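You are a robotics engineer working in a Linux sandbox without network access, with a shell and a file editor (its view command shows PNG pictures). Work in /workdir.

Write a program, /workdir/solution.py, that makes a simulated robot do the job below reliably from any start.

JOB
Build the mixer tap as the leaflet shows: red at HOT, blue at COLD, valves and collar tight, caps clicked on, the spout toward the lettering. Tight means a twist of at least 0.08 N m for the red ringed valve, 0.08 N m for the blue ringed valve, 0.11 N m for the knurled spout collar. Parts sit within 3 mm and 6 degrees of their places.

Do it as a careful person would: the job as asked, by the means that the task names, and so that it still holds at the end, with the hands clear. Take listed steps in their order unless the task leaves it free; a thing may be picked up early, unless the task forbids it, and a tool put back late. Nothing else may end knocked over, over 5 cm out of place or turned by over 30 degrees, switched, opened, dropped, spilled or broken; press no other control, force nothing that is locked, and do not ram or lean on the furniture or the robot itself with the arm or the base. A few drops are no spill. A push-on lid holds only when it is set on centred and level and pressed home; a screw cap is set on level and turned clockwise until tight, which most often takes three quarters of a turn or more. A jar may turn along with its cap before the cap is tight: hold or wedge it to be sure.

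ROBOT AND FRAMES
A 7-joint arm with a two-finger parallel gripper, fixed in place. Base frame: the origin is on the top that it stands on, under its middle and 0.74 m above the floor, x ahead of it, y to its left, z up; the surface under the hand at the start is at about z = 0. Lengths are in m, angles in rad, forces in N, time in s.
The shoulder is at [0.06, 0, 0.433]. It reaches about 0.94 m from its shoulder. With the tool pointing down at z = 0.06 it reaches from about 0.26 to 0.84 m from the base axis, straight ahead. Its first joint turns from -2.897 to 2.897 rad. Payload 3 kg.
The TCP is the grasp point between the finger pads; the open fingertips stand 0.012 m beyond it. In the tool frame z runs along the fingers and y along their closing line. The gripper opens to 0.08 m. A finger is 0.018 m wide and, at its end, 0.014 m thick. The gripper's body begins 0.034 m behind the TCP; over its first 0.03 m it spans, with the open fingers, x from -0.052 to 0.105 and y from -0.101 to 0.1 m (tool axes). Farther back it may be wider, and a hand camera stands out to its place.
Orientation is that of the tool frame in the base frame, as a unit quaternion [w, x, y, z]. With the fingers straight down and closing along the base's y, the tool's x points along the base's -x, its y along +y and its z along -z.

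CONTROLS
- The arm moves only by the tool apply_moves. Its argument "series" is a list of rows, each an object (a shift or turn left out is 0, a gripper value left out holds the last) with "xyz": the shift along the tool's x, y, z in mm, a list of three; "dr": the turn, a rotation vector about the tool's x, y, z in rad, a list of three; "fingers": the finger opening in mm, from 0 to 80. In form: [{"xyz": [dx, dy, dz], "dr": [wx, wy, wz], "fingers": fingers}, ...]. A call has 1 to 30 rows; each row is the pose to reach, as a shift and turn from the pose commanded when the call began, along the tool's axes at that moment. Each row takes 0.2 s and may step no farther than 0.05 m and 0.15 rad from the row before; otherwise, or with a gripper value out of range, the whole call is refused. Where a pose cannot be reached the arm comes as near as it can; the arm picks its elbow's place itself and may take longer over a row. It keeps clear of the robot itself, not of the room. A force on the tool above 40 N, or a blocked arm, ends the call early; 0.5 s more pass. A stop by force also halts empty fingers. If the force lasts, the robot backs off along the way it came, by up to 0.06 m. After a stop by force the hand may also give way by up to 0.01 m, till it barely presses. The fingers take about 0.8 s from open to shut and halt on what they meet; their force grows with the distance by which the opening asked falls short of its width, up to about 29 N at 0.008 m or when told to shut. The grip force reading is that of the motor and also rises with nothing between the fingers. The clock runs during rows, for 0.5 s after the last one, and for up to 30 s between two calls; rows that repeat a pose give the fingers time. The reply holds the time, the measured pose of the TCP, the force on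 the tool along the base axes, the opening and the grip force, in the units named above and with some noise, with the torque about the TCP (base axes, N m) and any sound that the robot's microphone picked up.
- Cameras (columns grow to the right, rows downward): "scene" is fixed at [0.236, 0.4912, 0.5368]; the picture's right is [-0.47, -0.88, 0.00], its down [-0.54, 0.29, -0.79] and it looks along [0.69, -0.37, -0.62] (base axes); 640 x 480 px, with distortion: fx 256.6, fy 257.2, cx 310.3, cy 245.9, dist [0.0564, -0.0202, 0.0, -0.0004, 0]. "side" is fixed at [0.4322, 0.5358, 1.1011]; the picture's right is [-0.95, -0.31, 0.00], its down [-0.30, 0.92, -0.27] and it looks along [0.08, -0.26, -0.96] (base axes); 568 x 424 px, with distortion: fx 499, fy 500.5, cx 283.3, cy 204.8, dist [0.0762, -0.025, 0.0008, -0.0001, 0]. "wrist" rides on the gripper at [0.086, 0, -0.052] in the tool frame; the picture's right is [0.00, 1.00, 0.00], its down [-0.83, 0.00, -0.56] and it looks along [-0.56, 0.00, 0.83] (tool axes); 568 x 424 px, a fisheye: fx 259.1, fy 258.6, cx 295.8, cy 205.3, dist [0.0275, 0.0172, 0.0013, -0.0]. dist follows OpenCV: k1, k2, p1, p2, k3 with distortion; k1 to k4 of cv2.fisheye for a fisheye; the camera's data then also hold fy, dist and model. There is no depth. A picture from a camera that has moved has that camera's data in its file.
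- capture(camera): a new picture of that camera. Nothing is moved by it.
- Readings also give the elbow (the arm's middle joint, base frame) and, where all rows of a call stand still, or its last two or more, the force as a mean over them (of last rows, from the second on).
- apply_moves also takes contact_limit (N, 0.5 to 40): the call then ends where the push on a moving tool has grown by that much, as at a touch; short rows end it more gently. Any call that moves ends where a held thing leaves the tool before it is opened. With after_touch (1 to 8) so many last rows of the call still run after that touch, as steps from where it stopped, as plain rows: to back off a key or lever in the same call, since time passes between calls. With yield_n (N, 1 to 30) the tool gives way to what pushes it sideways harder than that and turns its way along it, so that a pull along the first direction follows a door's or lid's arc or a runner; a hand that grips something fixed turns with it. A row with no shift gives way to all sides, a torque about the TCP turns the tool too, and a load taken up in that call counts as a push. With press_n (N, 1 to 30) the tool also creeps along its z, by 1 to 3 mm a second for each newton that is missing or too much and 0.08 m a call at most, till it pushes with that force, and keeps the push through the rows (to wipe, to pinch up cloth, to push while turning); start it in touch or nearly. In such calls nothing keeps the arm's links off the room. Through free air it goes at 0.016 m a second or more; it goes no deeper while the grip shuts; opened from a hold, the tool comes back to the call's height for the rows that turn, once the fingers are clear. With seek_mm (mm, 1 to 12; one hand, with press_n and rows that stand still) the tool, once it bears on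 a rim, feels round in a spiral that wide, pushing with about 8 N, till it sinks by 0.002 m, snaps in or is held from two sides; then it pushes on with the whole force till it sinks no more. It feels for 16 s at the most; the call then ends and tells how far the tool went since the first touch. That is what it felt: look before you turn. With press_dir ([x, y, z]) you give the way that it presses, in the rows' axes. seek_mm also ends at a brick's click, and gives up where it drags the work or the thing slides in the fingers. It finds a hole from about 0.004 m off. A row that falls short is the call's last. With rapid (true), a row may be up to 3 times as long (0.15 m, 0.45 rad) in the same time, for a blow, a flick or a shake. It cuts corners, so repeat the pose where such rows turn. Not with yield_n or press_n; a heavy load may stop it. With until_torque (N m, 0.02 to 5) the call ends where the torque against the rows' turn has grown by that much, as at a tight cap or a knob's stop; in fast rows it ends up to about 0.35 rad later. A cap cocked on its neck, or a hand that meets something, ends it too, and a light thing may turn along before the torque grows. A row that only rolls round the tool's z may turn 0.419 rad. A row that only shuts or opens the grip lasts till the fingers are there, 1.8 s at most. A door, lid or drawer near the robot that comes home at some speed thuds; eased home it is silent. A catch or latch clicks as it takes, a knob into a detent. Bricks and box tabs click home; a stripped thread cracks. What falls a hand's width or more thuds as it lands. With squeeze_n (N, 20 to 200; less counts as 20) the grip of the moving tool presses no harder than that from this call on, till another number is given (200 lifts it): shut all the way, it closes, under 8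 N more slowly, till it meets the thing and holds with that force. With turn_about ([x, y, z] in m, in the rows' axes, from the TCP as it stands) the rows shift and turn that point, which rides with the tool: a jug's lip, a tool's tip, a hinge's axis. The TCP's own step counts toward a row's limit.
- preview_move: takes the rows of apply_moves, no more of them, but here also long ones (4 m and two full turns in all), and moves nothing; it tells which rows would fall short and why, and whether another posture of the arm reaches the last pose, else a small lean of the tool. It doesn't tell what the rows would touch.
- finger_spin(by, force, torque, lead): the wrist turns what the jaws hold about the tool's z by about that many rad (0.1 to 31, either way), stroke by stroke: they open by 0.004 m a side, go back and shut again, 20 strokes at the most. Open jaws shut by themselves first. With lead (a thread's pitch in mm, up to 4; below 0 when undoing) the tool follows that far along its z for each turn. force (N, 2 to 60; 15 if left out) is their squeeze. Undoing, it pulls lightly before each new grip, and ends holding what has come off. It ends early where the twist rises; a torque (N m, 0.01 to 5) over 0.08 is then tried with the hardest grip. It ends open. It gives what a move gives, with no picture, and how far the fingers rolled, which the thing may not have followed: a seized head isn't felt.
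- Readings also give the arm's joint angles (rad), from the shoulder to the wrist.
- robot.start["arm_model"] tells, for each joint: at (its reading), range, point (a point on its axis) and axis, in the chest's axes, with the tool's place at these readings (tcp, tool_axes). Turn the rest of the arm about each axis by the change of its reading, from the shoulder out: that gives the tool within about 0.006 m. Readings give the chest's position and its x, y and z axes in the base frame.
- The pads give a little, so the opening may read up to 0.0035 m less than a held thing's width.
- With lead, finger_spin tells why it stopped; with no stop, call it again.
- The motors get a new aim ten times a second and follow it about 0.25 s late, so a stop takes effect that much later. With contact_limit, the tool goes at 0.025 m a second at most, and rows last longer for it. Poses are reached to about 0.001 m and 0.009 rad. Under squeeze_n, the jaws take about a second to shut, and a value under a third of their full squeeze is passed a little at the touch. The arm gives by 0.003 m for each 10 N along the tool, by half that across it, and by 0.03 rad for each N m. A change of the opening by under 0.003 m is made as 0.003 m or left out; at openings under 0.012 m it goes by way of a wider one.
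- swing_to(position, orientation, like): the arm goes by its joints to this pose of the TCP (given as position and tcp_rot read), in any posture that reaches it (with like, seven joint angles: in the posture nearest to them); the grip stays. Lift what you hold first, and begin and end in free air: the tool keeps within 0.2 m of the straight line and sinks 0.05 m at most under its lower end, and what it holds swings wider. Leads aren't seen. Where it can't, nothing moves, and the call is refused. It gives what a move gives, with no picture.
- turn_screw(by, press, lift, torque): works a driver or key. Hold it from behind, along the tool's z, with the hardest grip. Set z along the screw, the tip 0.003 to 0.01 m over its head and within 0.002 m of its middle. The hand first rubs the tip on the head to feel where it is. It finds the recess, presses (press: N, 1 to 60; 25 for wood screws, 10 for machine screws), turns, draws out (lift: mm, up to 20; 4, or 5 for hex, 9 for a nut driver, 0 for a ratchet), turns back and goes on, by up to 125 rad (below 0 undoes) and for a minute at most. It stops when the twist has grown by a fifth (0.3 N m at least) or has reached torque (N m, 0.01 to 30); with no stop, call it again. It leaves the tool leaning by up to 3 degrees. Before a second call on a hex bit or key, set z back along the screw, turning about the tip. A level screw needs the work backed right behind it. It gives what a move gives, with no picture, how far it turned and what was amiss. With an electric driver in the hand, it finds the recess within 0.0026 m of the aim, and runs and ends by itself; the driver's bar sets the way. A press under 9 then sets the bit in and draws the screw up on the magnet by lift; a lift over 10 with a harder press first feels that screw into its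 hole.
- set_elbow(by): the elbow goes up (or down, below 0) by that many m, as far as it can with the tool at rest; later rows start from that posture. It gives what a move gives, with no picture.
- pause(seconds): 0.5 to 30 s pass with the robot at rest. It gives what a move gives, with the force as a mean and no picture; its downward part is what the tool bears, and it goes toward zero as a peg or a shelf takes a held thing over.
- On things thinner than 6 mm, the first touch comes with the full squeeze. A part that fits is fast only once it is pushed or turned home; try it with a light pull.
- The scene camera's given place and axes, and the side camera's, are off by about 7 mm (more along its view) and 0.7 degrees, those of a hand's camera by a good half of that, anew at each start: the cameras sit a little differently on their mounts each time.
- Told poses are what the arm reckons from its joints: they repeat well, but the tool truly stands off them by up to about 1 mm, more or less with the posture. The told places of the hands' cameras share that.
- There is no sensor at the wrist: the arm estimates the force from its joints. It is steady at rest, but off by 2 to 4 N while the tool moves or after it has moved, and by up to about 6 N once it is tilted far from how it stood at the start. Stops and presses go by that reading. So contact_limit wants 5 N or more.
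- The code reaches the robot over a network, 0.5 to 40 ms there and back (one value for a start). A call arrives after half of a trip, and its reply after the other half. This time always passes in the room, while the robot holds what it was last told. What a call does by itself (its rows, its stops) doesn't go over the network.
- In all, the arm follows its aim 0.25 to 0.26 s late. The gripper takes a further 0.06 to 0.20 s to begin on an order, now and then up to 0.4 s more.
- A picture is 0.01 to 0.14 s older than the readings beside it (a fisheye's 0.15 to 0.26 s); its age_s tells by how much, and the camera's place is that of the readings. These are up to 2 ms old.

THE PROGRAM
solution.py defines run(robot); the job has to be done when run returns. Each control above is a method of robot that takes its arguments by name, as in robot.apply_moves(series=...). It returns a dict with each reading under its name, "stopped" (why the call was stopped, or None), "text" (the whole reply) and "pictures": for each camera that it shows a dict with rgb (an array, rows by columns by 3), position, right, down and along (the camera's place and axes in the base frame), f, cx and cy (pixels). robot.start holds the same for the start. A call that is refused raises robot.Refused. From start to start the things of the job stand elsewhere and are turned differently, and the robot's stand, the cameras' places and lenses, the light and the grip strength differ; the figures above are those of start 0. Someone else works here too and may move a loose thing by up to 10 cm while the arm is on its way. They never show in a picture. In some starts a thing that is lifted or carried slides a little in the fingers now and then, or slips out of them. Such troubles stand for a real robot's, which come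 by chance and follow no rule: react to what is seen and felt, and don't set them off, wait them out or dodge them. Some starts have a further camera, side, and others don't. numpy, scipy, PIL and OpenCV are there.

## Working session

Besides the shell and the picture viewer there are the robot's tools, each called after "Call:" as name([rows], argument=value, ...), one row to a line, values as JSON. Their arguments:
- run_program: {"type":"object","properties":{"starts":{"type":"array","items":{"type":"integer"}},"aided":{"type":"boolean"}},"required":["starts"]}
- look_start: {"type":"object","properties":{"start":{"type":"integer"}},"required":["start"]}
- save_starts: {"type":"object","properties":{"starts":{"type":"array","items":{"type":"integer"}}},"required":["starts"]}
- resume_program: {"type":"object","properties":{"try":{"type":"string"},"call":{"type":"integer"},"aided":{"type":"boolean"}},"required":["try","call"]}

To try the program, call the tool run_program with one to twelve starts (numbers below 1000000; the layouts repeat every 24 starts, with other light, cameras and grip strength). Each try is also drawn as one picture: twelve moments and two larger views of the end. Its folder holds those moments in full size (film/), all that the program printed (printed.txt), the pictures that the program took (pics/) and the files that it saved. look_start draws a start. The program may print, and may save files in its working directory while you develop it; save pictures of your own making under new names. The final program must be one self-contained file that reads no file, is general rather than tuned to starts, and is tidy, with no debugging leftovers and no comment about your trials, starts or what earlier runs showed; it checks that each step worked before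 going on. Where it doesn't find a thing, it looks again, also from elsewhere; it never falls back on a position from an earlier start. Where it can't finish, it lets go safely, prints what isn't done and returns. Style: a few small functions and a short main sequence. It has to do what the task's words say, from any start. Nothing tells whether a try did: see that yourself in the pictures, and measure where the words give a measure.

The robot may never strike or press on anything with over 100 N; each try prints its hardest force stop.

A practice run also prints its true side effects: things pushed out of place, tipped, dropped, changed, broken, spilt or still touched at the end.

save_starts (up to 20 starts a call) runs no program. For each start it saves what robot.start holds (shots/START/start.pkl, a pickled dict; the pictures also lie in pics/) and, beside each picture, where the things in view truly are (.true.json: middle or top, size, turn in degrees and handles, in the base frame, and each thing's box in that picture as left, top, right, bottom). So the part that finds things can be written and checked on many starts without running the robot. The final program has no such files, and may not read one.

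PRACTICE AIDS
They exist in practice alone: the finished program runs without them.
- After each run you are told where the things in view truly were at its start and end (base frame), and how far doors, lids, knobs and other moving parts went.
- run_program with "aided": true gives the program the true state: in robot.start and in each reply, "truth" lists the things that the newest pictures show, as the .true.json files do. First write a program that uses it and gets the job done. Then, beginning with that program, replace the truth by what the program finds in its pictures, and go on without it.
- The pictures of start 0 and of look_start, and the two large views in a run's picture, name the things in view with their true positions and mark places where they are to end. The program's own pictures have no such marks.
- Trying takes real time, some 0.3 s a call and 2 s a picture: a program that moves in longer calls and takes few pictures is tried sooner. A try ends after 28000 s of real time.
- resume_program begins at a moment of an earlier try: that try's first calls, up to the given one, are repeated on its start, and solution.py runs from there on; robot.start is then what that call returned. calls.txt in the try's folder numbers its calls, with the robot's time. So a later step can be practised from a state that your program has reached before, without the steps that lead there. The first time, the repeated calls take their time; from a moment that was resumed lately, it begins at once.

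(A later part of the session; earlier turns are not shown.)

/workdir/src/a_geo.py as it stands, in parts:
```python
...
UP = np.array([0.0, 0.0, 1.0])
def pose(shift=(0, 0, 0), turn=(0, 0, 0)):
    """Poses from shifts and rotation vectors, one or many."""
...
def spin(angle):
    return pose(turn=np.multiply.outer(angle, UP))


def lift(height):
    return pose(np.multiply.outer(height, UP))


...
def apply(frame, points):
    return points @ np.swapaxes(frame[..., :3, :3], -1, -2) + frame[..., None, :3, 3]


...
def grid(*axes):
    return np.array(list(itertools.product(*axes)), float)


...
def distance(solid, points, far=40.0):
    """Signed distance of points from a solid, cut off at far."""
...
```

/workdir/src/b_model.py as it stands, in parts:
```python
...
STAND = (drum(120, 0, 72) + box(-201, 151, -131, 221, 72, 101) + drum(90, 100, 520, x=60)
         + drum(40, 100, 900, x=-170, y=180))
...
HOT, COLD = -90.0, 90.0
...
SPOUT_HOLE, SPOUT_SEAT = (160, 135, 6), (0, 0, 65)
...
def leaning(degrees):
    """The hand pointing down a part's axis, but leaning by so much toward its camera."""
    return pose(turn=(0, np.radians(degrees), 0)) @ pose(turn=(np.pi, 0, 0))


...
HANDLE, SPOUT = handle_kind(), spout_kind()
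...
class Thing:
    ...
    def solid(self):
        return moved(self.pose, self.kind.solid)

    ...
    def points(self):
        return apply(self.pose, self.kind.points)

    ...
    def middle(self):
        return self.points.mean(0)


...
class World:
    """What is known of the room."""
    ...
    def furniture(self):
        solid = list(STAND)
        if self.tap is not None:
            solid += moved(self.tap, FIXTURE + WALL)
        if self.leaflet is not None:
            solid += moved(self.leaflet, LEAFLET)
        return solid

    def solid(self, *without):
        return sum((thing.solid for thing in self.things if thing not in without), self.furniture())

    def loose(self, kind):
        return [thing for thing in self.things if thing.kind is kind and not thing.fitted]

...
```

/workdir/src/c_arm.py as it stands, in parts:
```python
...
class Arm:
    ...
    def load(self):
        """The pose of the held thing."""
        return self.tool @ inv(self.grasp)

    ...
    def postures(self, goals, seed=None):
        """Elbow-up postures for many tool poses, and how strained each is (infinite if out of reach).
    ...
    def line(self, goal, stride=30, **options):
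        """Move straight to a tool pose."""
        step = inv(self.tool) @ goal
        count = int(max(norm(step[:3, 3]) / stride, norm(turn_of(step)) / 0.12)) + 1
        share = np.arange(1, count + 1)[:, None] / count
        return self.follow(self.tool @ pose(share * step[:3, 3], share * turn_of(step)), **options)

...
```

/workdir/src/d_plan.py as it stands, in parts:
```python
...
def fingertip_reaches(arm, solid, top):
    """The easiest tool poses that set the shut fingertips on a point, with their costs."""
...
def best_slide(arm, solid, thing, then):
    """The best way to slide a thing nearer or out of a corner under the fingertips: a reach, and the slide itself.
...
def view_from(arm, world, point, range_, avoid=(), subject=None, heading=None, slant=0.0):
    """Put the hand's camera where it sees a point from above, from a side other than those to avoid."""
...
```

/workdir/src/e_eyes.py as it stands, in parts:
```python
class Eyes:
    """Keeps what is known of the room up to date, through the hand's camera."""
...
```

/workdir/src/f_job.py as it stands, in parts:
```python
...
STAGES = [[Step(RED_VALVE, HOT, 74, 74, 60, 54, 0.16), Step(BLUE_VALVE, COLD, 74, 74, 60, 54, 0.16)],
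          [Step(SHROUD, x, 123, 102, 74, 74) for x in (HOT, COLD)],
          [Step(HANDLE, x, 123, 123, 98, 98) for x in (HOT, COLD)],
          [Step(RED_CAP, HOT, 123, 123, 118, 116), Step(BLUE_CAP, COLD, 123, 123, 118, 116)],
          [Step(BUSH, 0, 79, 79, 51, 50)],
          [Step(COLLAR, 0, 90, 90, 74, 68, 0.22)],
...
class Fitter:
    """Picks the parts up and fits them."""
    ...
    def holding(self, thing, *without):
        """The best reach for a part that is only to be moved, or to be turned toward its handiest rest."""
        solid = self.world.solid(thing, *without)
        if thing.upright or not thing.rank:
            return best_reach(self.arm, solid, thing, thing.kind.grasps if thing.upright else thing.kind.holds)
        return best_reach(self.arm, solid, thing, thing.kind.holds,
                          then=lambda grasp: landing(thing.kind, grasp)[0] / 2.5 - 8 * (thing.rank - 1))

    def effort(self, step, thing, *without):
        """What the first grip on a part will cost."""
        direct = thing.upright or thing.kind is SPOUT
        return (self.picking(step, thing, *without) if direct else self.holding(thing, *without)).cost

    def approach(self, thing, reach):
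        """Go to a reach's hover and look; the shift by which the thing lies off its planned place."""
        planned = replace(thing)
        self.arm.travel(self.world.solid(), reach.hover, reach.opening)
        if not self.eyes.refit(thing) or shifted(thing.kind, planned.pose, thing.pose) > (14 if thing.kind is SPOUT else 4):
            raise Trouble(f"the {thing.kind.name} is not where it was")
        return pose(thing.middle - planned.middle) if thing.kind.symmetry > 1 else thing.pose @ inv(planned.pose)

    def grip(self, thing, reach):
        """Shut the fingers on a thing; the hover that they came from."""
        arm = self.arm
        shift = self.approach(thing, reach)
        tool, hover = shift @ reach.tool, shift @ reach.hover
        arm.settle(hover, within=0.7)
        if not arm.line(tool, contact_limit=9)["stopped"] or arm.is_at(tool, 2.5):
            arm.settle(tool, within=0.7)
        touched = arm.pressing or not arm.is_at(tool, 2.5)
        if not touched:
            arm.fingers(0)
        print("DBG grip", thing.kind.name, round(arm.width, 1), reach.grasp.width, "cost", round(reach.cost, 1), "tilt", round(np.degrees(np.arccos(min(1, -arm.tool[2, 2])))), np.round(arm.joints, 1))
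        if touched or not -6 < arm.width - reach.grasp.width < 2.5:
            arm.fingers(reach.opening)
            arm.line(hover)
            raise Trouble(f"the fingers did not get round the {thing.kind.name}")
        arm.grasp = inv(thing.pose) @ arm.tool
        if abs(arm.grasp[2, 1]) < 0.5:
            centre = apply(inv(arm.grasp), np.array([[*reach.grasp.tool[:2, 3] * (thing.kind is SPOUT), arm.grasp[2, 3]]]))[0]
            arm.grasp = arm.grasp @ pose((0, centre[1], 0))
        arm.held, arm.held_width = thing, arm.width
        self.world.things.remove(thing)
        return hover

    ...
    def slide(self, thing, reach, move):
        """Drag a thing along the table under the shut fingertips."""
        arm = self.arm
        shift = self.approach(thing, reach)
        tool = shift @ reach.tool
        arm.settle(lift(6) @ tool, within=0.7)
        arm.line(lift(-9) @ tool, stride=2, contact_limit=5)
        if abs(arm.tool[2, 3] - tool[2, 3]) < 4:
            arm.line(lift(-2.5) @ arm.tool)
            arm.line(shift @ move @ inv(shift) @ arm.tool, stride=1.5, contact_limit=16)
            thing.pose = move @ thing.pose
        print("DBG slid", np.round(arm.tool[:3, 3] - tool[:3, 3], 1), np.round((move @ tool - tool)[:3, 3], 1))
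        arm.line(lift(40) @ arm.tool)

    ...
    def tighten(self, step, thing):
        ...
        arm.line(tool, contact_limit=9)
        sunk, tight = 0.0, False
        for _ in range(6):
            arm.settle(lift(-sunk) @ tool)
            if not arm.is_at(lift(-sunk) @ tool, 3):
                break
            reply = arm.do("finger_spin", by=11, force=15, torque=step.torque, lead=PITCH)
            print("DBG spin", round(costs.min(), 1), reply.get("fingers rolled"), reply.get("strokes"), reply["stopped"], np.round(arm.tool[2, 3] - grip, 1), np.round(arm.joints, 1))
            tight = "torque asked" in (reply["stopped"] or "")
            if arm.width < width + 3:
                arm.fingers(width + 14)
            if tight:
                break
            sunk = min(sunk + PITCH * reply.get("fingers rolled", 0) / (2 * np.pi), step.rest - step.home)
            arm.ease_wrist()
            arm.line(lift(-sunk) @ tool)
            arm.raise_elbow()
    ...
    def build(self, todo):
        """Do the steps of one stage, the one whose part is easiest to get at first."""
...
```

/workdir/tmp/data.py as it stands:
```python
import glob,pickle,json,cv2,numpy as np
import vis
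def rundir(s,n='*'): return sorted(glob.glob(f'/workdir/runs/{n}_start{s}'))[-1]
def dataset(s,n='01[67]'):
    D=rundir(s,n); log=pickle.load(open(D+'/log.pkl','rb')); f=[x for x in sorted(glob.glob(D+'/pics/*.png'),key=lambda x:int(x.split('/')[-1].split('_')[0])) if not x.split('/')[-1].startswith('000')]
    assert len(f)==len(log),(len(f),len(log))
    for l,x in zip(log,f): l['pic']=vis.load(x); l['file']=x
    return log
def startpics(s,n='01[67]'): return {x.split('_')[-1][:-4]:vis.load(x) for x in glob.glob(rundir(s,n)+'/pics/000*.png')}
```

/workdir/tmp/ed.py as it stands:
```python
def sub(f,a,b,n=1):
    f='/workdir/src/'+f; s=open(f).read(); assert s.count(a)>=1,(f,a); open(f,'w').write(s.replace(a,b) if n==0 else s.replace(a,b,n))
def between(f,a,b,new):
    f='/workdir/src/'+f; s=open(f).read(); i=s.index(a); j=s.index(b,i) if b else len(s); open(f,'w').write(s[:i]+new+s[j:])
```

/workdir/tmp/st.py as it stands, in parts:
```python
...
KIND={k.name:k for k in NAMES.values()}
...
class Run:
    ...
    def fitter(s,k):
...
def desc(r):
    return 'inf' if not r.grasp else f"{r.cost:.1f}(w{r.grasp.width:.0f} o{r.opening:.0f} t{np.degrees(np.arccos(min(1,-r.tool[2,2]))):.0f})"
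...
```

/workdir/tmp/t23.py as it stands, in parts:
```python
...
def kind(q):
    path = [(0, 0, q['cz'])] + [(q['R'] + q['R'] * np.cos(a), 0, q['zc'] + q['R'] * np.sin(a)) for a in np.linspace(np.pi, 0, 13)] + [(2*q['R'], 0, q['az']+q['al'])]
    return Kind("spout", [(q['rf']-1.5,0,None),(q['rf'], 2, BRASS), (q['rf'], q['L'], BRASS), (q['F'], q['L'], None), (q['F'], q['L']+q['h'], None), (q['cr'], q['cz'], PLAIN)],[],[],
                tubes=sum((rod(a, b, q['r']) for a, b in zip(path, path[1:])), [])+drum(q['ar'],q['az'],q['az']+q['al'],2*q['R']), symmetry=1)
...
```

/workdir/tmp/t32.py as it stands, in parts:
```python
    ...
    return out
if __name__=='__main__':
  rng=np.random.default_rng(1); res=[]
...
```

```bash
cd /workdir/tmp; cat mc.py; ls -la mc* *.log *.out 2>/dev/null; head -30 vt.py
```

```text
"""mc.py N seed: parts moved up to 100 mm to tight spots; is there a first move?"""
from st import *
LAY=pickle.load(open('/workdir/tmp/layouts.pkl','rb'))
rng=np.random.default_rng(int(sys.argv[2])); ALL=[s for g in STAGES for s in g]; bad=0; n=0; tot=0
while n<int(sys.argv[1]):
    s=rng.integers(24); i=rng.integers(2,10); step=ALL[i]
    F=Fitter.__new__(Fitter); F.arm=Arm(types.SimpleNamespace(start=pickle.load(open(f'/workdir/shots/{s}/start.pkl','rb')))); F.world=w=World()
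    w.tap,w.leaflet,T=LAY[s]
    if w.leaflet is None: w.leaflet=w.tap@pose((-71,244,0))
    w.things=[Thing(KIND[k],p) for k,p in T]
    for d in ALL[:i]: w.things.remove(w.loose(d.kind)[rng.integers(len(w.loose(d.kind)))]); w.things.append(Thing(d.kind,F.seat(d,d.home),True))
    th=w.loose(step.kind)[rng.integers(len(w.loose(step.kind)))]; a=rng.uniform(0,6.3)
    th.pose=pose(rng.uniform(40,100)*np.array([np.cos(a),np.sin(a),0]))@th.pose@spin(rng.uniform(0,6.3))
    if distance(w.solid(th),th.points).min()<3: continue
    tot+=1; c=F.picking(step,th).cost
    if c<9: continue
    n+=1; r,m=best_slide(F.arm,w.solid(th),th,lambda t:F.effort(step,t,th))
    if min(c,r.cost)>12: print(s,step,np.round(th.middle),np.round(apply(inv(w.tap),th.middle[None])[0]),'leaf',np.round(apply(inv(w.leaflet),th.middle[None])[0,:2]),'r',round(norm(th.middle[:2])),round(c,1),round(r.cost,1))
print(n,'tight of',tot)
-rw-r--r-- 1 agent agent 1396 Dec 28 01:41 mc.py
import sys,time,types,pickle
sys.path.insert(0,'/workdir/tmp')
import data,vis,lay
def load_src(*names):
    exec(''.join(open(f'/workdir/src/{n}.py').read() for n in names),globals())
load_src('a_geo','b_model','c_arm','d_plan','e_pic')
NAMES={'red ringed valve':RED_VALVE,'blue ringed valve':BLUE_VALVE,'valve shroud':SHROUD,'cross handle':HANDLE,'red handle cap':RED_CAP,'blue handle cap':BLUE_CAP,'spout bush':BUSH,'knurled spout collar':COLLAR,'swan neck spout':SPOUT}
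def true_tap(s):
    c,R,yaw,T=lay.layout(s%24); return pose(np.round(c*100)*10,np.round(yaw/(np.pi/4))*np.pi/4*UP)
def overlay(pic,marks,c,size=80,px=240,text=''):
    f=dict(pic.lens); f['position']=pic.eye/1000; f['right'],f['down'],f['along']=pic.pose[:3,:3].T
    al=c-pic.eye; al/=norm(al); ex=np.cross(al,UP); ex=ex/norm(ex) if norm(ex)>.2 else f['right']; ey=np.cross(al,ex)
    im=vis.warp(f,c/1000,ex,ey,size/1000*1.0001,size/1000*1.0001,size/px/1000).copy()
    if len(marks):
      d=marks[:,0]-pic.eye; q=pic.eye+d*((c-pic.eye)@al/(d@al))[:,None]-c
      for u,v in zip(q@ex,q@ey): cv2.circle(im,(int((u/size*px+px/2-.5)*8),int((v/size*px+px/2-.5)*8)),5,(0,255,255),-1,cv2.LINE_AA,3)
    cv2.putText(im,text,(3,14),0,.45,(255,255,0),1,cv2.LINE_AA); return im
```

```bash
cd /workdir/tmp; cat > mc2.py <<'E'
"""mc2.py a b [stages]: whole job on made-up layouts with a perfect arm and perfect eyes"""
from st import *
import io,contextlib,traceback
LAY=pickle.load(open('/workdir/tmp/layouts.pkl','rb'))
ALLP={}; RS=[]
for s in range(24):
    tap,leaf,T=LAY[s]
    for i,(n,p) in enumerate(T):
        ALLP.setdefault(i,[]).append((n,inv(tap)@p))
        if 'valve' not in n: RS.append(norm(p[:2,3]))
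class FArm(Arm):
    nxt=0
    def follow(s,goals,**o):
        s.tool=goals[-1]; j,c=s.postures(goals[-1:]); s.joints=j[0] if np.isfinite(c[0]) else s.postures(goals[-1:],s.joints)[0][0]; return {'stopped':None}
    def fingers(s,o): s.width=o if o>0 else s.nxt
    def do(s,c,**k):
        s.heard='snap'; return {'stopped':'torque asked','clock':0}
    def unwind(s,solid): print('unwind')
class FEyes:
    def __init__(s,a,w): s.arm,s.world=a,w
    def look(s): pass
    def look_at(s,p,r,**k):
        try: view_from(s.arm,s.world,p,r,**k)
        except Trouble: print('NOVIEW')
        return []
    def update(s,p): pass
    def refit(s,t): return True
    def in_hand(s,p): return True
    def spout_in_hand(s,h): Eyes.spout_in_hand(s,h)
    def aim(s,p): return s.world.tap
    def height_of(s,t): return 0
    def find_spout(s): return s.world.loose(SPOUT)[0]
    def search(s,k,a): pass
class FF(Fitter):
    def grip(s,t,r): s.arm.nxt=r.grasp.width-1.5; return Fitter.grip(s,t,r)
    def slide(s,t,r,m):
        s.approach(t,r); t.pose=m@t.pose; s.arm.line(lift(40)@m@r.tool); print('DBG slid')
def make(seed):
    rng=np.random.default_rng(seed); s=rng.integers(24)
    F=FF.__new__(FF); F.arm=FArm(types.SimpleNamespace(start=pickle.load(open(f'/workdir/shots/{s}/start.pkl','rb')))); F.world=w=World(); F.eyes=FEyes(F.arm,w); F.seated={}
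    w.tap=pose((*rng.uniform(-15,15,2),0))@LAY[s][0]
    w.leaflet=w.tap@pose((rng.uniform(-190,-15),rng.uniform(205,250),0),rng.uniform(-.1,.1)*UP)
    w.things=[Thing(SPOUT,w.tap@pose(SPOUT_HOLE))]
    for i in (6,8,0,1,2,3,4,7,9,10):
        for _ in range(300):
            n,p=ALLP[i][rng.integers(24)]; k=KIND[n]
            if k in VALVES:
                p=ALLP[rng.choice((6,8))][rng.integers(24)][1].copy()
                if abs(p[2,2])<.1:
                    p[2,3]=10.5; c=apply(p,34*UP[None])[0]*[1,1,0]
                    p=pose(c+[rng.uniform(-25,25),rng.uniform(-6,6),0],(rng.uniform(-.2,.2)+np.pi*rng.integers(2))*UP)@pose(-c)@p
            else: p=pose((*rng.uniform(-25,25,2),0))@p@spin(rng.uniform(0,6.3))
            t=Thing(k,w.tap@p); d=distance(w.solid(),t.points).min()
            if k in VALVES:
                if d>0 or t.upright and p[2,3]>10 and distance(sum((o.solid for o in w.things),[]),t.points).min()>2: break
            elif d>12 and min(RS)<norm(t.pose[:2,3])<max(RS) and distance(STAND,(t.middle*[1,1,0]+85*UP)[None])[0]>5: break
        else: return None
        t.score=.7; w.things.append(t)
    return F,s
if __name__=='__main__':
  for seed in range(int(sys.argv[1]),int(sys.argv[2])):
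    m=make(seed)
    if not m: continue
    F,s=m; buf=io.StringIO(); t0=time.time(); ok=True
    with contextlib.redirect_stdout(buf):
        try:
            for g in STAGES[:int(sys.argv[3]) if len(sys.argv)>3 else 9]: F.build(list(g))
        except Exception as e: ok=False; print('FAIL',repr(e)); (not isinstance(e,Trouble)) and print(traceback.format_exc())
    L=buf.getvalue(); worst=max([float(x) for x in re.findall(r'cost ([\d.]+)',L)]+[0])
    print(seed,s,'ok' if ok else 'FAIL '+L.split('DBG ==')[-1].splitlines()[0]+L.split('FAIL')[-1].strip(),round(time.time()-t0),'grips',L.count('DBG grip'),'slides',L.count('DBG slid\n'),'worst',worst,'noview',L.count('NOVIEW'),set(re.findall('Trying again: (.*)',L)) or '',flush=True)
E
export OMP_NUM_THREADS=1 OPENBLAS_NUM_THREADS=1; timeout 300 python3 mc2.py 0 4 & timeout 300 python3 mc2.py 4 8; wait
```

```text
0 20 ok 18 grips 13 slides 0 worst 3.2 noview 0 
4 17 ok 26 grips 14 slides 2 worst 3.7 noview 0 
1 11 ok 22 grips 12 slides 0 worst 6.3 noview 0 
5 16 ok 25 grips 13 slides 2 worst 3.7 noview 0 
2 20 ok 21 grips 13 slides 1 worst 3.9 noview 0 
6 10 ok 24 grips 13 slides 1 worst 4.7 noview 0 
3 19 FAIL  bush 0Trouble('the bush is nowhere to be seen') 24 grips 9 slides 0 worst 7.2 noview 0 {'there is no room to grip the bush', 'the bush is nowhere to be seen'}
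7 22 ok 23 grips 13 slides 0 worst 3.7 noview 0 
```

```bash
cd /workdir/tmp; export OMP_NUM_THREADS=1 OPENBLAS_NUM_THREADS=1; (timeout 1700 python3 mc2.py 8 80 > mc_a.txt 2>&1 & timeout 1700 python3 mc2.py 80 150 > mc_b.txt 2>&1; wait); cat mc_a.txt mc_b.txt | grep -v "ok .* worst [0-8]\.. noview 0 $"; cat mc_a.txt mc_b.txt | wc -l
```

```text
Still running in the background as job /tmp/bash_jobs.1000/9e204009def5 (pid 12567).
```

```bash
cat /tmp/bash_jobs.1000/9e204009def5/stdout | cut -c1-230
```

```text
33 21 FAIL  red cap at HOT 0Trouble('the red cap is nowhere to be seen') 34 grips 9 slides 1 worst 2.7 noview 0 {'there is no room to grip the red cap', 'the red cap is nowhere to be seen'}
53 18 ok 45 grips 14 slides 2 worst 7.2 noview 0 {'there is no room to grip the red valve', 'there is no free way for the hand'}
55 23 FAIL  blue cap at COLD 0Trouble('the blue cap is nowhere to be seen') 22 grips 8 slides 1 worst 4.9 noview 0 {'the blue cap is nowhere to be seen', 'there is no room to grip the blue cap'}
59 18 FAIL  handle at HOT 0Trouble('the handle is nowhere to be seen') 31 grips 7 slides 0 worst 5.1 noview 0 {'the handle is nowhere to be seen', 'there is no room to grip the handle'}
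61 10 FAIL  blue cap at COLD 0Trouble('the blue cap is nowhere to be seen') 26 grips 9 slides 0 worst 5.5 noview 0 {'the blue cap is nowhere to be seen', 'there is no room to grip the blue cap'}
67 18 FAIL  red cap at HOT 0Trouble('the red cap is nowhere to be seen') 33 grips 9 slides 0 worst 3.0 noview 0 {'there is no room to grip the red cap', 'the red cap is nowhere to be seen'}
87 14 FAIL  shroud at COLD 0Trouble('the shroud is nowhere to be seen') 24 grips 4 slides 1 worst 5.7 noview 0 {'there is no room to grip the shroud', 'the shroud is nowhere to be seen'}
100 18 FAIL  bush 0Trouble('the bush is nowhere to be seen') 35 grips 10 slides 0 worst 7.6 noview 0 {'there is no room to grip the bush', 'the bush is nowhere to be seen'}
126 7 ok 36 grips 13 slides 1 worst 5.5 noview 0 {'there is no room to grip the red valve'}
129 13 FAIL  blue cap at COLD 0Trouble('the blue cap is nowhere to be seen') 33 grips 9 slides 0 worst 4.2 noview 0 {'there is no room to grip the blue cap', 'the blue cap is nowhere to be seen'}
134
```

```bash
cd /workdir/tmp; cat > t45.py <<'E'
from mc2 import *
np.set_printoptions(suppress=True,precision=0,linewidth=220)
print(min(RS),max(RS))
for seed,name in ((3,'bush'),(33,'red cap'),(55,'blue cap'),(59,'handle'),(61,'blue cap'),(67,'red cap'),(87,'shroud'),(100,'bush'),(129,'blue cap')):
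    F,s=make(seed); w=F.world
    for t in w.loose(KIND[name]):
        print(seed,name,t.middle,'shoulder r',round(norm(t.middle[:2]-[60,0])),'tap',apply(inv(w.tap),t.middle[None])[0,:2],'leaf',apply(inv(w.leaflet),t.middle[None])[0,:2],desc(F.holding(t)))
R=[(round(norm(p[:2,3]-[60,0])),s,n,p[:2,3]) for s in range(24) for n,p in LAY[s][2]]
print(sorted(R,key=lambda r:r[0])[:8]); print(sorted(R,key=lambda r:r[0])[-8:])
E
python3 t45.py
```

```text
212.13203435596427 899.3136271624044
3 bush [248. 864.  20.] shoulder r 884 tap [-455.  -64.] leaf [-363. -279.] inf
33 red cap [830. 337.   8.] shoulder r 840 tap [-263.   87.] leaf [-114. -147.] inf
55 blue cap [820. 361.   8.] shoulder r 841 tap [259.  99.] leaf [ 402. -149.] inf
59 handle [334. 835.   9.] shoulder r 879 tap [-346.    4.] leaf [-208. -224.] inf
59 handle [148. 411.   9.] shoulder r 420 tap [  78. -181.] leaf [ 228. -380.] 0.1(w29 o45 t0)
61 blue cap [871. 216.   8.] shoulder r 839 tap [262.  91.] leaf [ 313. -166.] inf
67 red cap [348. 824.   8.] shoulder r 873 tap [-324.   40.] leaf [-183. -195.] inf
87 shroud [355. 253.  16.] shoulder r 389 tap [-121. -130.] leaf [   7. -354.] 0.1(w40 o56 t0)
87 shroud [504. 743.  16.] shoulder r 866 tap [331. 111.] leaf [443. -86.] inf
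100 bush [366. 815.  20.] shoulder r 871 tap [-322.   43.] leaf [-143. -203.] inf
129 blue cap [ 403. -179.    8.] shoulder r 386 tap [248. 107.] leaf [ 273. -149.] inf
[(162, 11, 'handle', array([186., 102.])), (184, 19, 'handle', array([227.,  78.])), (187, 12, 'handle', array([236., -64.])), (188, 11, 'collar', array([245., -33.])), (191, 8, 'handle', array([189., 141.])), (191, 12, 'shroud', array([250.,  21.])), (195, 10, 'shroud', array([241.,  72.])), (214, 13, 'handle', array([261.,  73.]))]
[(822, 10, 'collar', array([857., 200.])), (822, 16, 'collar', array([843., 251.])), (827, 14, 'handle', array([537., 676.])), (827, 21, 'shroud', array([831., 299.])), (831, 7, 'red cap', array([841., 285.])), (833, 15, 'red cap', array([811., 361.])), (834, 7, 'bush', array([827., 328.])), (847, 6, 'bush', array([786., 437.]))]
```

```bash
cd /workdir/tmp; cat > e1.py <<'E'
from ed import *
between('d_plan.py','''    roll, pitch, x, y = grid(''','''    extra = 4 * (roll''','''    roll, pitch, x, y = grid(np.radians((0, -10, 10, -20, 20, -30, 30)), np.radians(np.arange(-63, 43, 7)), (0, -5, 5), (0, -9, 9)).T
    lowest = np.column_stack([9 * np.sign(pitch), 14 * np.sign(roll) + y, 12 + 0 * x])
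    tips = pose(np.outer(x, (1, 0, 0)), np.column_stack([roll, pitch, 0 * roll])) @ leaning(0) @ pose(-lowest)
''')
E
python3 e1.py; cat > t46.py <<'E'
from mc2 import *
np.set_printoptions(suppress=True,precision=0,linewidth=220)
def test(F,t,step):
    t0=time.time(); r,m=best_slide(F.arm,F.world.solid(t),t,lambda x:F.effort(step,x,t))
    print(t.kind.name,t.middle,'shoulder r',round(norm(t.middle[:2]-[60,0])),'slide',round(r.cost,1),m is not None and ((m@r.tool-r.tool)[:3,3],round(np.degrees(np.arccos(-r.tool[2,2])))),round(time.time()-t0))
for seed,name in ((3,'bush'),(33,'red cap at HOT'),(55,'blue cap at COLD'),(59,'handle at HOT'),(61,'blue cap at COLD'),(67,'red cap at HOT'),(87,'shroud at HOT'),(100,'bush'),(129,'blue cap at COLD')):
    F,s=make(seed); w=F.world; step=STEP[name]
    for t in w.loose(step.kind):
        if F.holding(t).cost>9: print(seed,end=' '); test(F,t,step)
R=Run('051_start135'); F=R.fitter(len(R.log)-3); step=STEP['red cap at HOT']
for t in F.world.loose(step.kind): test(F,t,step)
E
python3 t46.py
```

```text
3 bush [248. 864.  20.] shoulder r 884 slide inf False 3
33 red cap [830. 337.   8.] shoulder r 840 slide 6.5 (array([-92.,  38.,   0.]), 35) 6
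55 blue cap [820. 361.   8.] shoulder r 841 slide 11.7 (array([   0., -100.,    0.]), 57) 8
59 handle [334. 835.   9.] shoulder r 879 slide inf False 3
61 blue cap [871. 216.   8.] shoulder r 839 slide 13.0 (array([   0., -100.,    0.]), 49) 11
67 red cap [348. 824.   8.] shoulder r 873 slide inf False 3
87 shroud [504. 743.  16.] shoulder r 866 slide inf False 3
100 bush [366. 815.  20.] shoulder r 871 slide inf False 3
129 blue cap [ 403. -179.    8.] shoulder r 386 slide 9.1 (array([-92., -38.,   0.]), 57) 8
red cap [781. 451.   8.] shoulder r 850 slide inf False 5
```

```bash
cd /workdir/tmp; cat > t47.py <<'E'
from mc2 import *
np.set_printoptions(suppress=True,precision=2,linewidth=220)
R=Run('051_start135'); F=R.fitter(len(R.log)-3); step=STEP['red cap at HOT']; a=F.arm; w=F.world
t=w.loose(step.kind)[0]; print(apply(inv(w.tap),t.middle[None]),apply(inv(w.leaflet),t.middle[None]),a.points[:2],a.low,a.high, a.robot.start['arm_model']['range'])
top=t.middle*[1,1,0]+14*UP
for nm,solid in (('all',w.solid(t)),('none',[]),('furn',w.furniture())):
    T,e,c=fingertip_reaches(a,solid,top); print(nm,len(c),c[:3])
u=(top-a.points[0])*[1,1,0]; u/=norm(u)
for d in (5,10,15,20):
    T,e,c=fingertip_reaches(a,w.solid(t),top-d*u); print(d,len(c),c[:3], len(c) and np.degrees(np.arccos(-T[0,2,2])))
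E
python3 t47.py
```

```text
[[-320.96   14.83    7.71]] [[-181.95 -205.62    7.71]] [[ 59.8   -0.09 433.  ]
 [ 59.8   -0.09 433.  ]] [-2.86 -1.73 -2.86  0.6  -2.86 -0.58 -3.65] [2.86 1.73 2.86 3.04 2.86 2.3  2.08] [[-2.86234, 2.86234], [-1.72788, 1.72788], [-2.86234, 2.86234], [0.10472, 3.03687], [-2.86234, 2.86234], [-0.57596, 3.12414], [-3.64774, 2.07694]]
all 0 []
none 44 [5.54 5.64 5.88]
furn 27 [5.64 6.04 6.14]
5 9 [6.   6.77 7.35] 34.999999999999986
10 41 [4.9  4.93 4.98] 36.4005494464026
15 50 [3.81 3.92 4.04] 27.999999999999996
20 50 [2.87 2.98 2.99] 27.999999999999996
```

```bash
cd /workdir/tmp; cat > t48.py <<'E'
import glob,pickle,numpy as np,collections,sys
LAY=pickle.load(open('layouts.pkl','rb')); D=collections.defaultdict(list)
for d in sorted(glob.glob('/workdir/runs/0*_start*')):
    if int(d.split('/')[-1][:3]) not in map(int,sys.argv[1:]): continue
    if 'The tap is built' not in open(d+'/log.txt').read(): continue
    s=int(d.split('start')[-1]); log=pickle.load(open(d+'/log.pkl','rb')); tap=log[-2]['state']['tap']
    yaw=np.round(np.degrees(np.arctan2(tap[1,0],tap[0,0]))/45)*45
    for t in log[-1]['truth']:
        p=(np.linalg.inv(tap)@[*np.array(t['centre'])*1000,1])[:3]
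        D[t['name']].append((min(abs(p[0]),abs(abs(p[0])-90)),p[1],p[2],t['tilt'],(t['yaw']-yaw+45)%90-45,s))
np.set_printoptions(suppress=True,precision=1,linewidth=200)
for k,v in D.items():
    v=np.array(v); print(k,len(v),v.min(0)[:5],v.max(0)[:5])
v=np.array(D['cross handle']); print(v[abs(v[:,4])>2.5][:,4:].tolist())
E
python3 t48.py 45 46 50 51 56; cat ../src/e_pic.py
```

```text
valve shroud 110 [  0.   -1.8  86.    0.  -45. ] [ 1.8  1.7 86.   0.  44. ]
cross handle 110 [  0.   -1.8 107.    0.   -3. ] [  2.5   2.4 107.    0.    3. ]
spout bush 55 [  0.   -1.1  70.    0.  -45. ] [ 1.8  2.  71.   1.  44. ]
swan neck spout 55 [  0.  -62.7 162.    4.   -1. ] [  2.9 -58.5 163.    5.    2. ]
red ringed valve 55 [  0.   -1.7  89.    0.  -44. ] [ 1.8  1.7 89.   0.  43. ]
red handle cap 55 [  0.   -1.7 123.    0.  -43. ] [  1.8   1.7 123.    0.   43. ]
blue ringed valve 55 [  0.   -1.8  89.    0.  -45. ] [ 1.8  1.7 89.   0.  44. ]
blue handle cap 55 [  0.   -1.8 123.    0.  -42. ] [  1.8   1.7 123.    0.   43. ]
knurled spout collar 55 [  0.   -1.7  82.    0.  -44. ] [ 1.8  1.6 82.   0.  44. ]
leaflet 6 [ 15.  294.2 133.    0.   -6. ] [ 24.9 314.8 133.    0.    6. ]
[[3.0, 120.0], [-3.0, 126.0], [-3.0, 129.0]]


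# ---------------------------------------------------------------- reading pictures

def ramp(value, low, high):
    return np.clip((value - low) / (high - low), 0, 1)


def blur(image, sigma):
    return cv2.GaussianBlur(image, (0, 0), sigma)


def sample(image, pixels):
    pixels = pixels.astype(np.float32)
    return cv2.remap(image, pixels[..., 0], pixels[..., 1], cv2.INTER_LINEAR)


def hues(rgb):
    """The logarithms of red and of blue over green."""
    image = blur(rgb.astype(np.float32), 0.8) + 4
    return np.log(image[..., [0, 2]] / image[..., 1:2])


class Picture:
    """A picture of the hand's camera, with maps of its paints and of the directions of its edges."""

    def __init__(self, data, mount, green, width):
        self.lens = data
        self.told = pointing(1000 * np.array(data["position"]), data["along"], data["right"])
        self.pose = self.told @ mount
        jaw = box(-12, 12, width / 2 - 0.5, width / 2 + 17, -10, 14) + box(-13, 13, width / 2, width / 2 + 30, -34, -10)
        self.hand = moved(self.told @ inv(CAMERA), jaw + moved(spin(np.pi), jaw) + box(-40, 28, -110, 110, -60, -30))
        self.tone = blur(data["rgb"].astype(np.float32), 0.7)
        red, blue = np.moveaxis(hues(data["rgb"]) - green, -1, 0)
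        off_plain = np.minimum(np.hypot(red - 0.26, blue - 0.1), np.hypot(red - 0.16, blue - 0.23))
        self.paint = np.stack([ramp(np.hypot(red, blue), 0.19, 0.09), ramp(off_plain, 0.2, 0.1),
                               ramp(red + 0.5 * np.minimum(blue, 0), 0.55, 0.85), ramp(blue - red, 0.15, 0.4),
                               ramp(-blue, 0.3, 0.5) * ramp(red, 0.1, 0.3) * ramp(red, 1.0, 0.8)], axis=-1)
        dy, dx = np.gradient(np.log(self.tone + 15), axis=(0, 1))
        energy = (dx ** 2 + dy ** 2).sum(-1, keepdims=True) + 0.05 ** 2
        self.grain = np.stack([(dx ** 2 - dy ** 2).sum(-1), 2 * (dx * dy).sum(-1)], axis=-1) / energy

    @property
    def eye(self):
        return self.pose[:3, 3]

    def project(self, points, camera=None):
        camera = self.pose if camera is None else camera
        local = (points - camera[:3, 3]) @ camera[:3, :3]
        off_axis = norm(local[..., :2], axis=-1, keepdims=True) + 1e-9
        angle = np.arctan2(off_axis, local[..., 2:])
        bent = angle * np.polyval([*self.lens["dist"][3::-1], 1], angle ** 2)
        return local[..., :2] * bent / off_axis * [self.lens["f"], self.lens["fy"]] + [self.lens["cx"], self.lens["cy"]]

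    def hit(self, pixels, height):
        """Where the rays of some pixels meet a level plane."""
        flat = (np.array(pixels, float) - [self.lens["cx"], self.lens["cy"]]) / [self.lens["f"], self.lens["fy"]]
        bent = angle = norm(flat, axis=-1, keepdims=True) + 1e-9
        for _ in range(6):
            angle = bent / np.polyval([*self.lens["dist"][3::-1], 1], angle ** 2)
        rays = np.concatenate([flat / bent * np.sin(angle), np.cos(angle)], axis=-1) @ self.pose[:3, :3].T
        return self.eye + rays * (height - self.eye[2]) / np.minimum(rays[..., 2:], -0.02)

    def shows(self, points, solid=()):
        """Which points lie in the picture, with neither the hand nor a solid in front."""
        pixels = self.project(points)
        size = np.array(self.tone.shape[1::-1])
        inside = ((pixels > 4) & (pixels < size - 5)).all(-1) & (norm(pixels - size / 2, axis=-1) < 0.47 * size[0])
        if inside.any():
            inside[inside] = ~hidden(self.hand + list(solid), points[inside], self.eye)
        return inside

    def normals(self, marks):
        pixels = self.project(marks)
        along = pixels[:, 1] - pixels[:, 0]
        return pixels[:, 0], along[:, ::-1] * [1, -1] / (norm(along, axis=1, keepdims=True) + 1e-12)

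    def edge_match(self, marks, shifts, spread=1.0):
        """For each shift of some marks, how many of them lie on edges that run their way."""
        x, y = self.normals(marks)[1].T
        grain = sample(blur(self.grain, spread), self.project(marks[:, 0] + shifts[:, None]))
        return (grain * np.column_stack([x * x - y * y, 2 * x * y])).sum((1, 2))

    def edges_near(self, marks, reach):
        """The nearest clear edge across each mark: where it is, its normal, and whether there is one."""
        pixels, normals = self.normals(marks)
        steps = np.arange(-reach - 1, reach + 1.01, 0.25)
        tones = sample(self.tone, pixels[:, None] + steps[:, None] * normals[:, None])
        slopes, steps = norm(tones[:, 4:] - tones[:, :-4], axis=2), steps[2:-2]
        peak = np.clip(np.argmax(slopes * np.exp(-0.5 * (steps / reach) ** 2), axis=1), 2, len(steps) - 3)
        before, top, after = (slopes[np.arange(len(peak)), peak + k] for k in (-2, 0, 2))
        offset = steps[peak] + 0.5 * np.clip(0.5 * (before - after) / (before - 2 * top + after - 1e-6), -1, 1)
        return pixels + offset[:, None] * normals, normals, (top > 5) & (top > 0.97 * np.maximum(before, after))

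    def blobs(self, mask, smallest, largest):
        """The middles of a mask's patches that have about a part's size (mm^2)."""
        _, _, stats, middles = cv2.connectedComponentsWithStats(mask.astype(np.uint8))
        spots = self.hit(middles[1:], 10)
        areas = stats[1:, cv2.CC_STAT_AREA] * (norm(spots - self.eye, axis=1) / self.lens["f"]) ** 2
        return middles[1:][(areas > smallest) & (areas < largest) & (stats[1:, cv2.CC_STAT_AREA] > 5)]

    def bare(self, solid):
        """The mask of the pixels that see the table's plane past the hand and a solid."""
        height, width = self.tone.shape[:2]
        spots = self.hit(np.mgrid[1:width:3, 1:height:3].T, 0)
        free = self.shows(spots.reshape(-1, 3), solid).reshape(spots.shape[:2])
        return cv2.resize(cv2.erode(free.astype(np.uint8), None), (width, height), interpolation=cv2.INTER_NEAREST) > 0


def visible_lines(picture, kind, place, solid):
    marks = kind.lines(apply(inv(place), picture.eye[None])[0])
    return marks[picture.shows(apply(place, marks[:, 0]), solid + moved(place, kind.solid))]


def match(pictures, kind, place, solid, shifts=np.zeros((1, 3)), spread=1.0, painted=True):
    """How well a part, shifted from a pose in each of several ways, fits the pictures' edges and paints (0 to 1)."""
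    edges, marked = np.zeros(len(shifts)), 12.0
    paints, dabbed = np.zeros((5, len(shifts))), np.zeros(5)
    for picture in pictures:
        marks = apply(place, visible_lines(picture, kind, place, solid))
        dabs = apply(place, kind.dabs)
        sight = (picture.eye - dabs) / norm(picture.eye - dabs, axis=1, keepdims=True)
        normals = kind.normals @ place[:3, :3].T
        facing = (normals * sight).sum(1)
        mirrors_table = kind.chrome & (2 * facing * normals[:, 2] - sight[:, 2] < 0.3)
        seen = (facing > 0.35) & ~mirrors_table & picture.shows(dabs, solid + moved(place, kind.solid))
        weight = (150 / max(norm(picture.eye - place[:3, 3]), 150)) ** 2
        if len(marks):
            edges += weight * picture.edge_match(marks, shifts, spread)
            marked += weight * len(marks)
            for paint in set(kind.paints[seen]):
                points = dabs[seen & (kind.paints == paint)] + shifts[:, None]
                paints[paint] += weight * sample(picture.paint[..., paint], picture.project(points)).sum(1)
                dabbed[paint] += weight * points.shape[1]
    shares = [(paints[paint] + 0.5 * kind.chrome) / (dabbed[paint] + 1) for paint in set(kind.paints)]
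    if not painted or kind is SPOUT:
        shares = [0.8]
    return np.sqrt(np.maximum(edges / marked, 0) * np.prod(shares, axis=0) ** (1 / len(shares)))


def hunt(pictures, kind, places, solid, shifts, spread=1.5):
    """The best match among some poses and shifts of a part."""
    best = Thing(kind, places[0])
    for place in places:
        scores = match(pictures, kind, place, solid, shifts, spread)
        if scores.max() > best.score:
            best = Thing(kind, pose(shifts[scores.argmax()]) @ place, score=scores.max())
    return best


def adjust(misses, spreads, values, scale):
    """Least squares that shrug off misses beyond a scale (pixels); each value is expected within its spread of 0."""
    for _ in range(3):
        miss = misses(values * spreads)
        slopes = np.array([misses((values + 1e-3 * unit) * spreads) - miss for unit in np.eye(len(values))]) / 1e-3
        weighted = slopes / (1 + (miss / scale) ** 2)
        values = values - np.linalg.solve(weighted @ slopes.T + np.eye(len(values)), weighted @ miss + values)
    return values


def edge_misses(picture, marks, place, reach):
    """A function of a thing's and the camera's pose: how far its marks lie from the edges found near them."""
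    if not len(marks):
        return lambda *_: np.empty(0)
    found, normals, clear = picture.edges_near(apply(place, marks), reach)
    return lambda new, camera=None: ((picture.project(apply(new, marks[:, 0]), camera) - found) * normals).sum(1)[clear]


def refine(pictures, lines, place, pivot, spreads, reaches=(3, 2, 1.5)):
    """Shift and turn a pose about a pivot's axes till the marks that lines(picture, pose) gives lie on edges."""
    def placed(change):
        return pivot @ pose(change[:3], change[3:]) @ inv(pivot) @ place

    values, spreads = np.zeros(6), np.array(spreads, float)
    for reach in reaches:
        now = placed(values * spreads)
        views = [edge_misses(picture, lines(picture, now), now, reach) for picture in pictures]
        values = adjust(lambda change: np.concatenate([view(placed(change)) for view in views]), spreads, values, reach / 3)
    return placed(values * spreads)
```

```bash
cd /workdir/tmp; cat > t49.py <<'E'
import glob,pickle,numpy as np,re
np.set_printoptions(suppress=True,precision=0,linewidth=200)
for d in sorted(glob.glob('/workdir/runs/0*_start*')):
    if int(d.split('/')[-1][:3]) not in (42,45,46,50,51,56): continue
    calls=pickle.load(open(d+'/calls.pkl','rb')); log=pickle.load(open(d+'/log.pkl','rb')); tap=log[-2]['state']['tap']; I=np.linalg.inv(tap)
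    names=re.findall(r'the (.*) slipped',open(d+'/log.txt').read()); i=0
    for j,c in enumerate(calls):
        if 'left the tool' in (c[7] or ''):
            g=[x for x in calls[:j] if 'fingers<grip' in x[10]][-1]
            T=lambda p:(I@[*p,1])[:3]
            print(d[-8:],names[i] if i<len(names) else '?','grip',T(g[4]),'slip',T(c[4]),c[10].replace('do<follow<','')); i+=1
E
python3 t49.py
```

```text
_start85 spout grip [199. 134. 193.] slip [198.  51. 249.] pass_through<travel
_start88 spout grip [201. 135. 195.] slip [201. 135. 256.] line<take
_start90 handle grip [ -17. -191.   15.] slip [ -16. -191.   76.] line<take
_start93 red valve grip [  79. -199.   17.] slip [  80. -199.   78.] line<take
start109 shroud grip [-121. -240.   20.] slip [-115. -105.  188.] pass_through<travel
start109 handle grip [-257.   31.   15.] slip [-257.   30.   76.] line<take
start109 bush grip [-251.  -84.   44.] slip [-252.  -83.  188.] pass_through<travel
start112 shroud grip [ 218. -218.   17.] slip [ 218. -217.   77.] line<take
start114 red valve grip [-25.  85.  28.] slip [  68. -161.  138.] pass_through<travel
start118 blue valve grip [ 47. 179.  14.] slip [ 47. 179.  74.] line<take
start122 red cap grip [-190.  -73.   15.] slip [-187.  -70.  144.] pass_through<travel
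start126 handle grip [-245.   65.   14.] slip [-246.   66.   75.] line<take
start129 shroud grip [-136.  196.   17.] slip [-103.  171.  171.] pass_through<travel
start162 spout grip [203. 135. 194.] slip [203. 137. 255.] line<take
start130 handle grip [-241.    4.   14.] slip [-240.    4.   75.] line<take
start130 collar grip [ 133. -205.   20.] slip [ 133. -206.   80.] line<take
start130 spout grip [202. 135. 194.] slip [203. 135. 261.] pass_through<travel
start134 red valve grip [-46.  87.  15.] slip [-46.  86.  75.] line<take
start139 red valve grip [-242. -202.   18.] slip [-241. -203.   78.] line<take
start140 shroud grip [-251.  103.   16.] slip [-193.   78.  152.] pass_through<travel
start141 handle grip [391. 100.  14.] slip [380. 101. 235.] pass_through<travel
start141 handle grip [503. -18.  17.] slip [394.  73. 263.] pass_through<travel
start147 shroud grip [359.  47.  20.] slip [299.  76. 232.] pass_through<travel
start148 collar grip [ 225. -218.   23.] slip [ 218. -198.  194.] pass_through<travel
start148 spout grip [203. 134. 194.] slip [204. 135. 254.] line<take
start152 handle grip [-210. -179.   19.] slip [-210. -179.   79.] line<take
start156 collar grip [398. -80.  23.] slip [398. -80.  83.] line<take
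```

```bash
cd /workdir/src; python3 -m pyflakes --version; python3 -m black --version; python3 -m pycodestyle --version; awk 'length>120 && !/DBG/ {n++} END{print n}' [a-f]_*.py; awk 'length>130 && !/DBG/ {n++} END{print n}' [a-f]_*.py; python3 --version
```

```text
55
19
Python 3.13.15
python3.13: No module named pyflakes
python3.13: No module named black
python3.13: No module named pycodestyle
```

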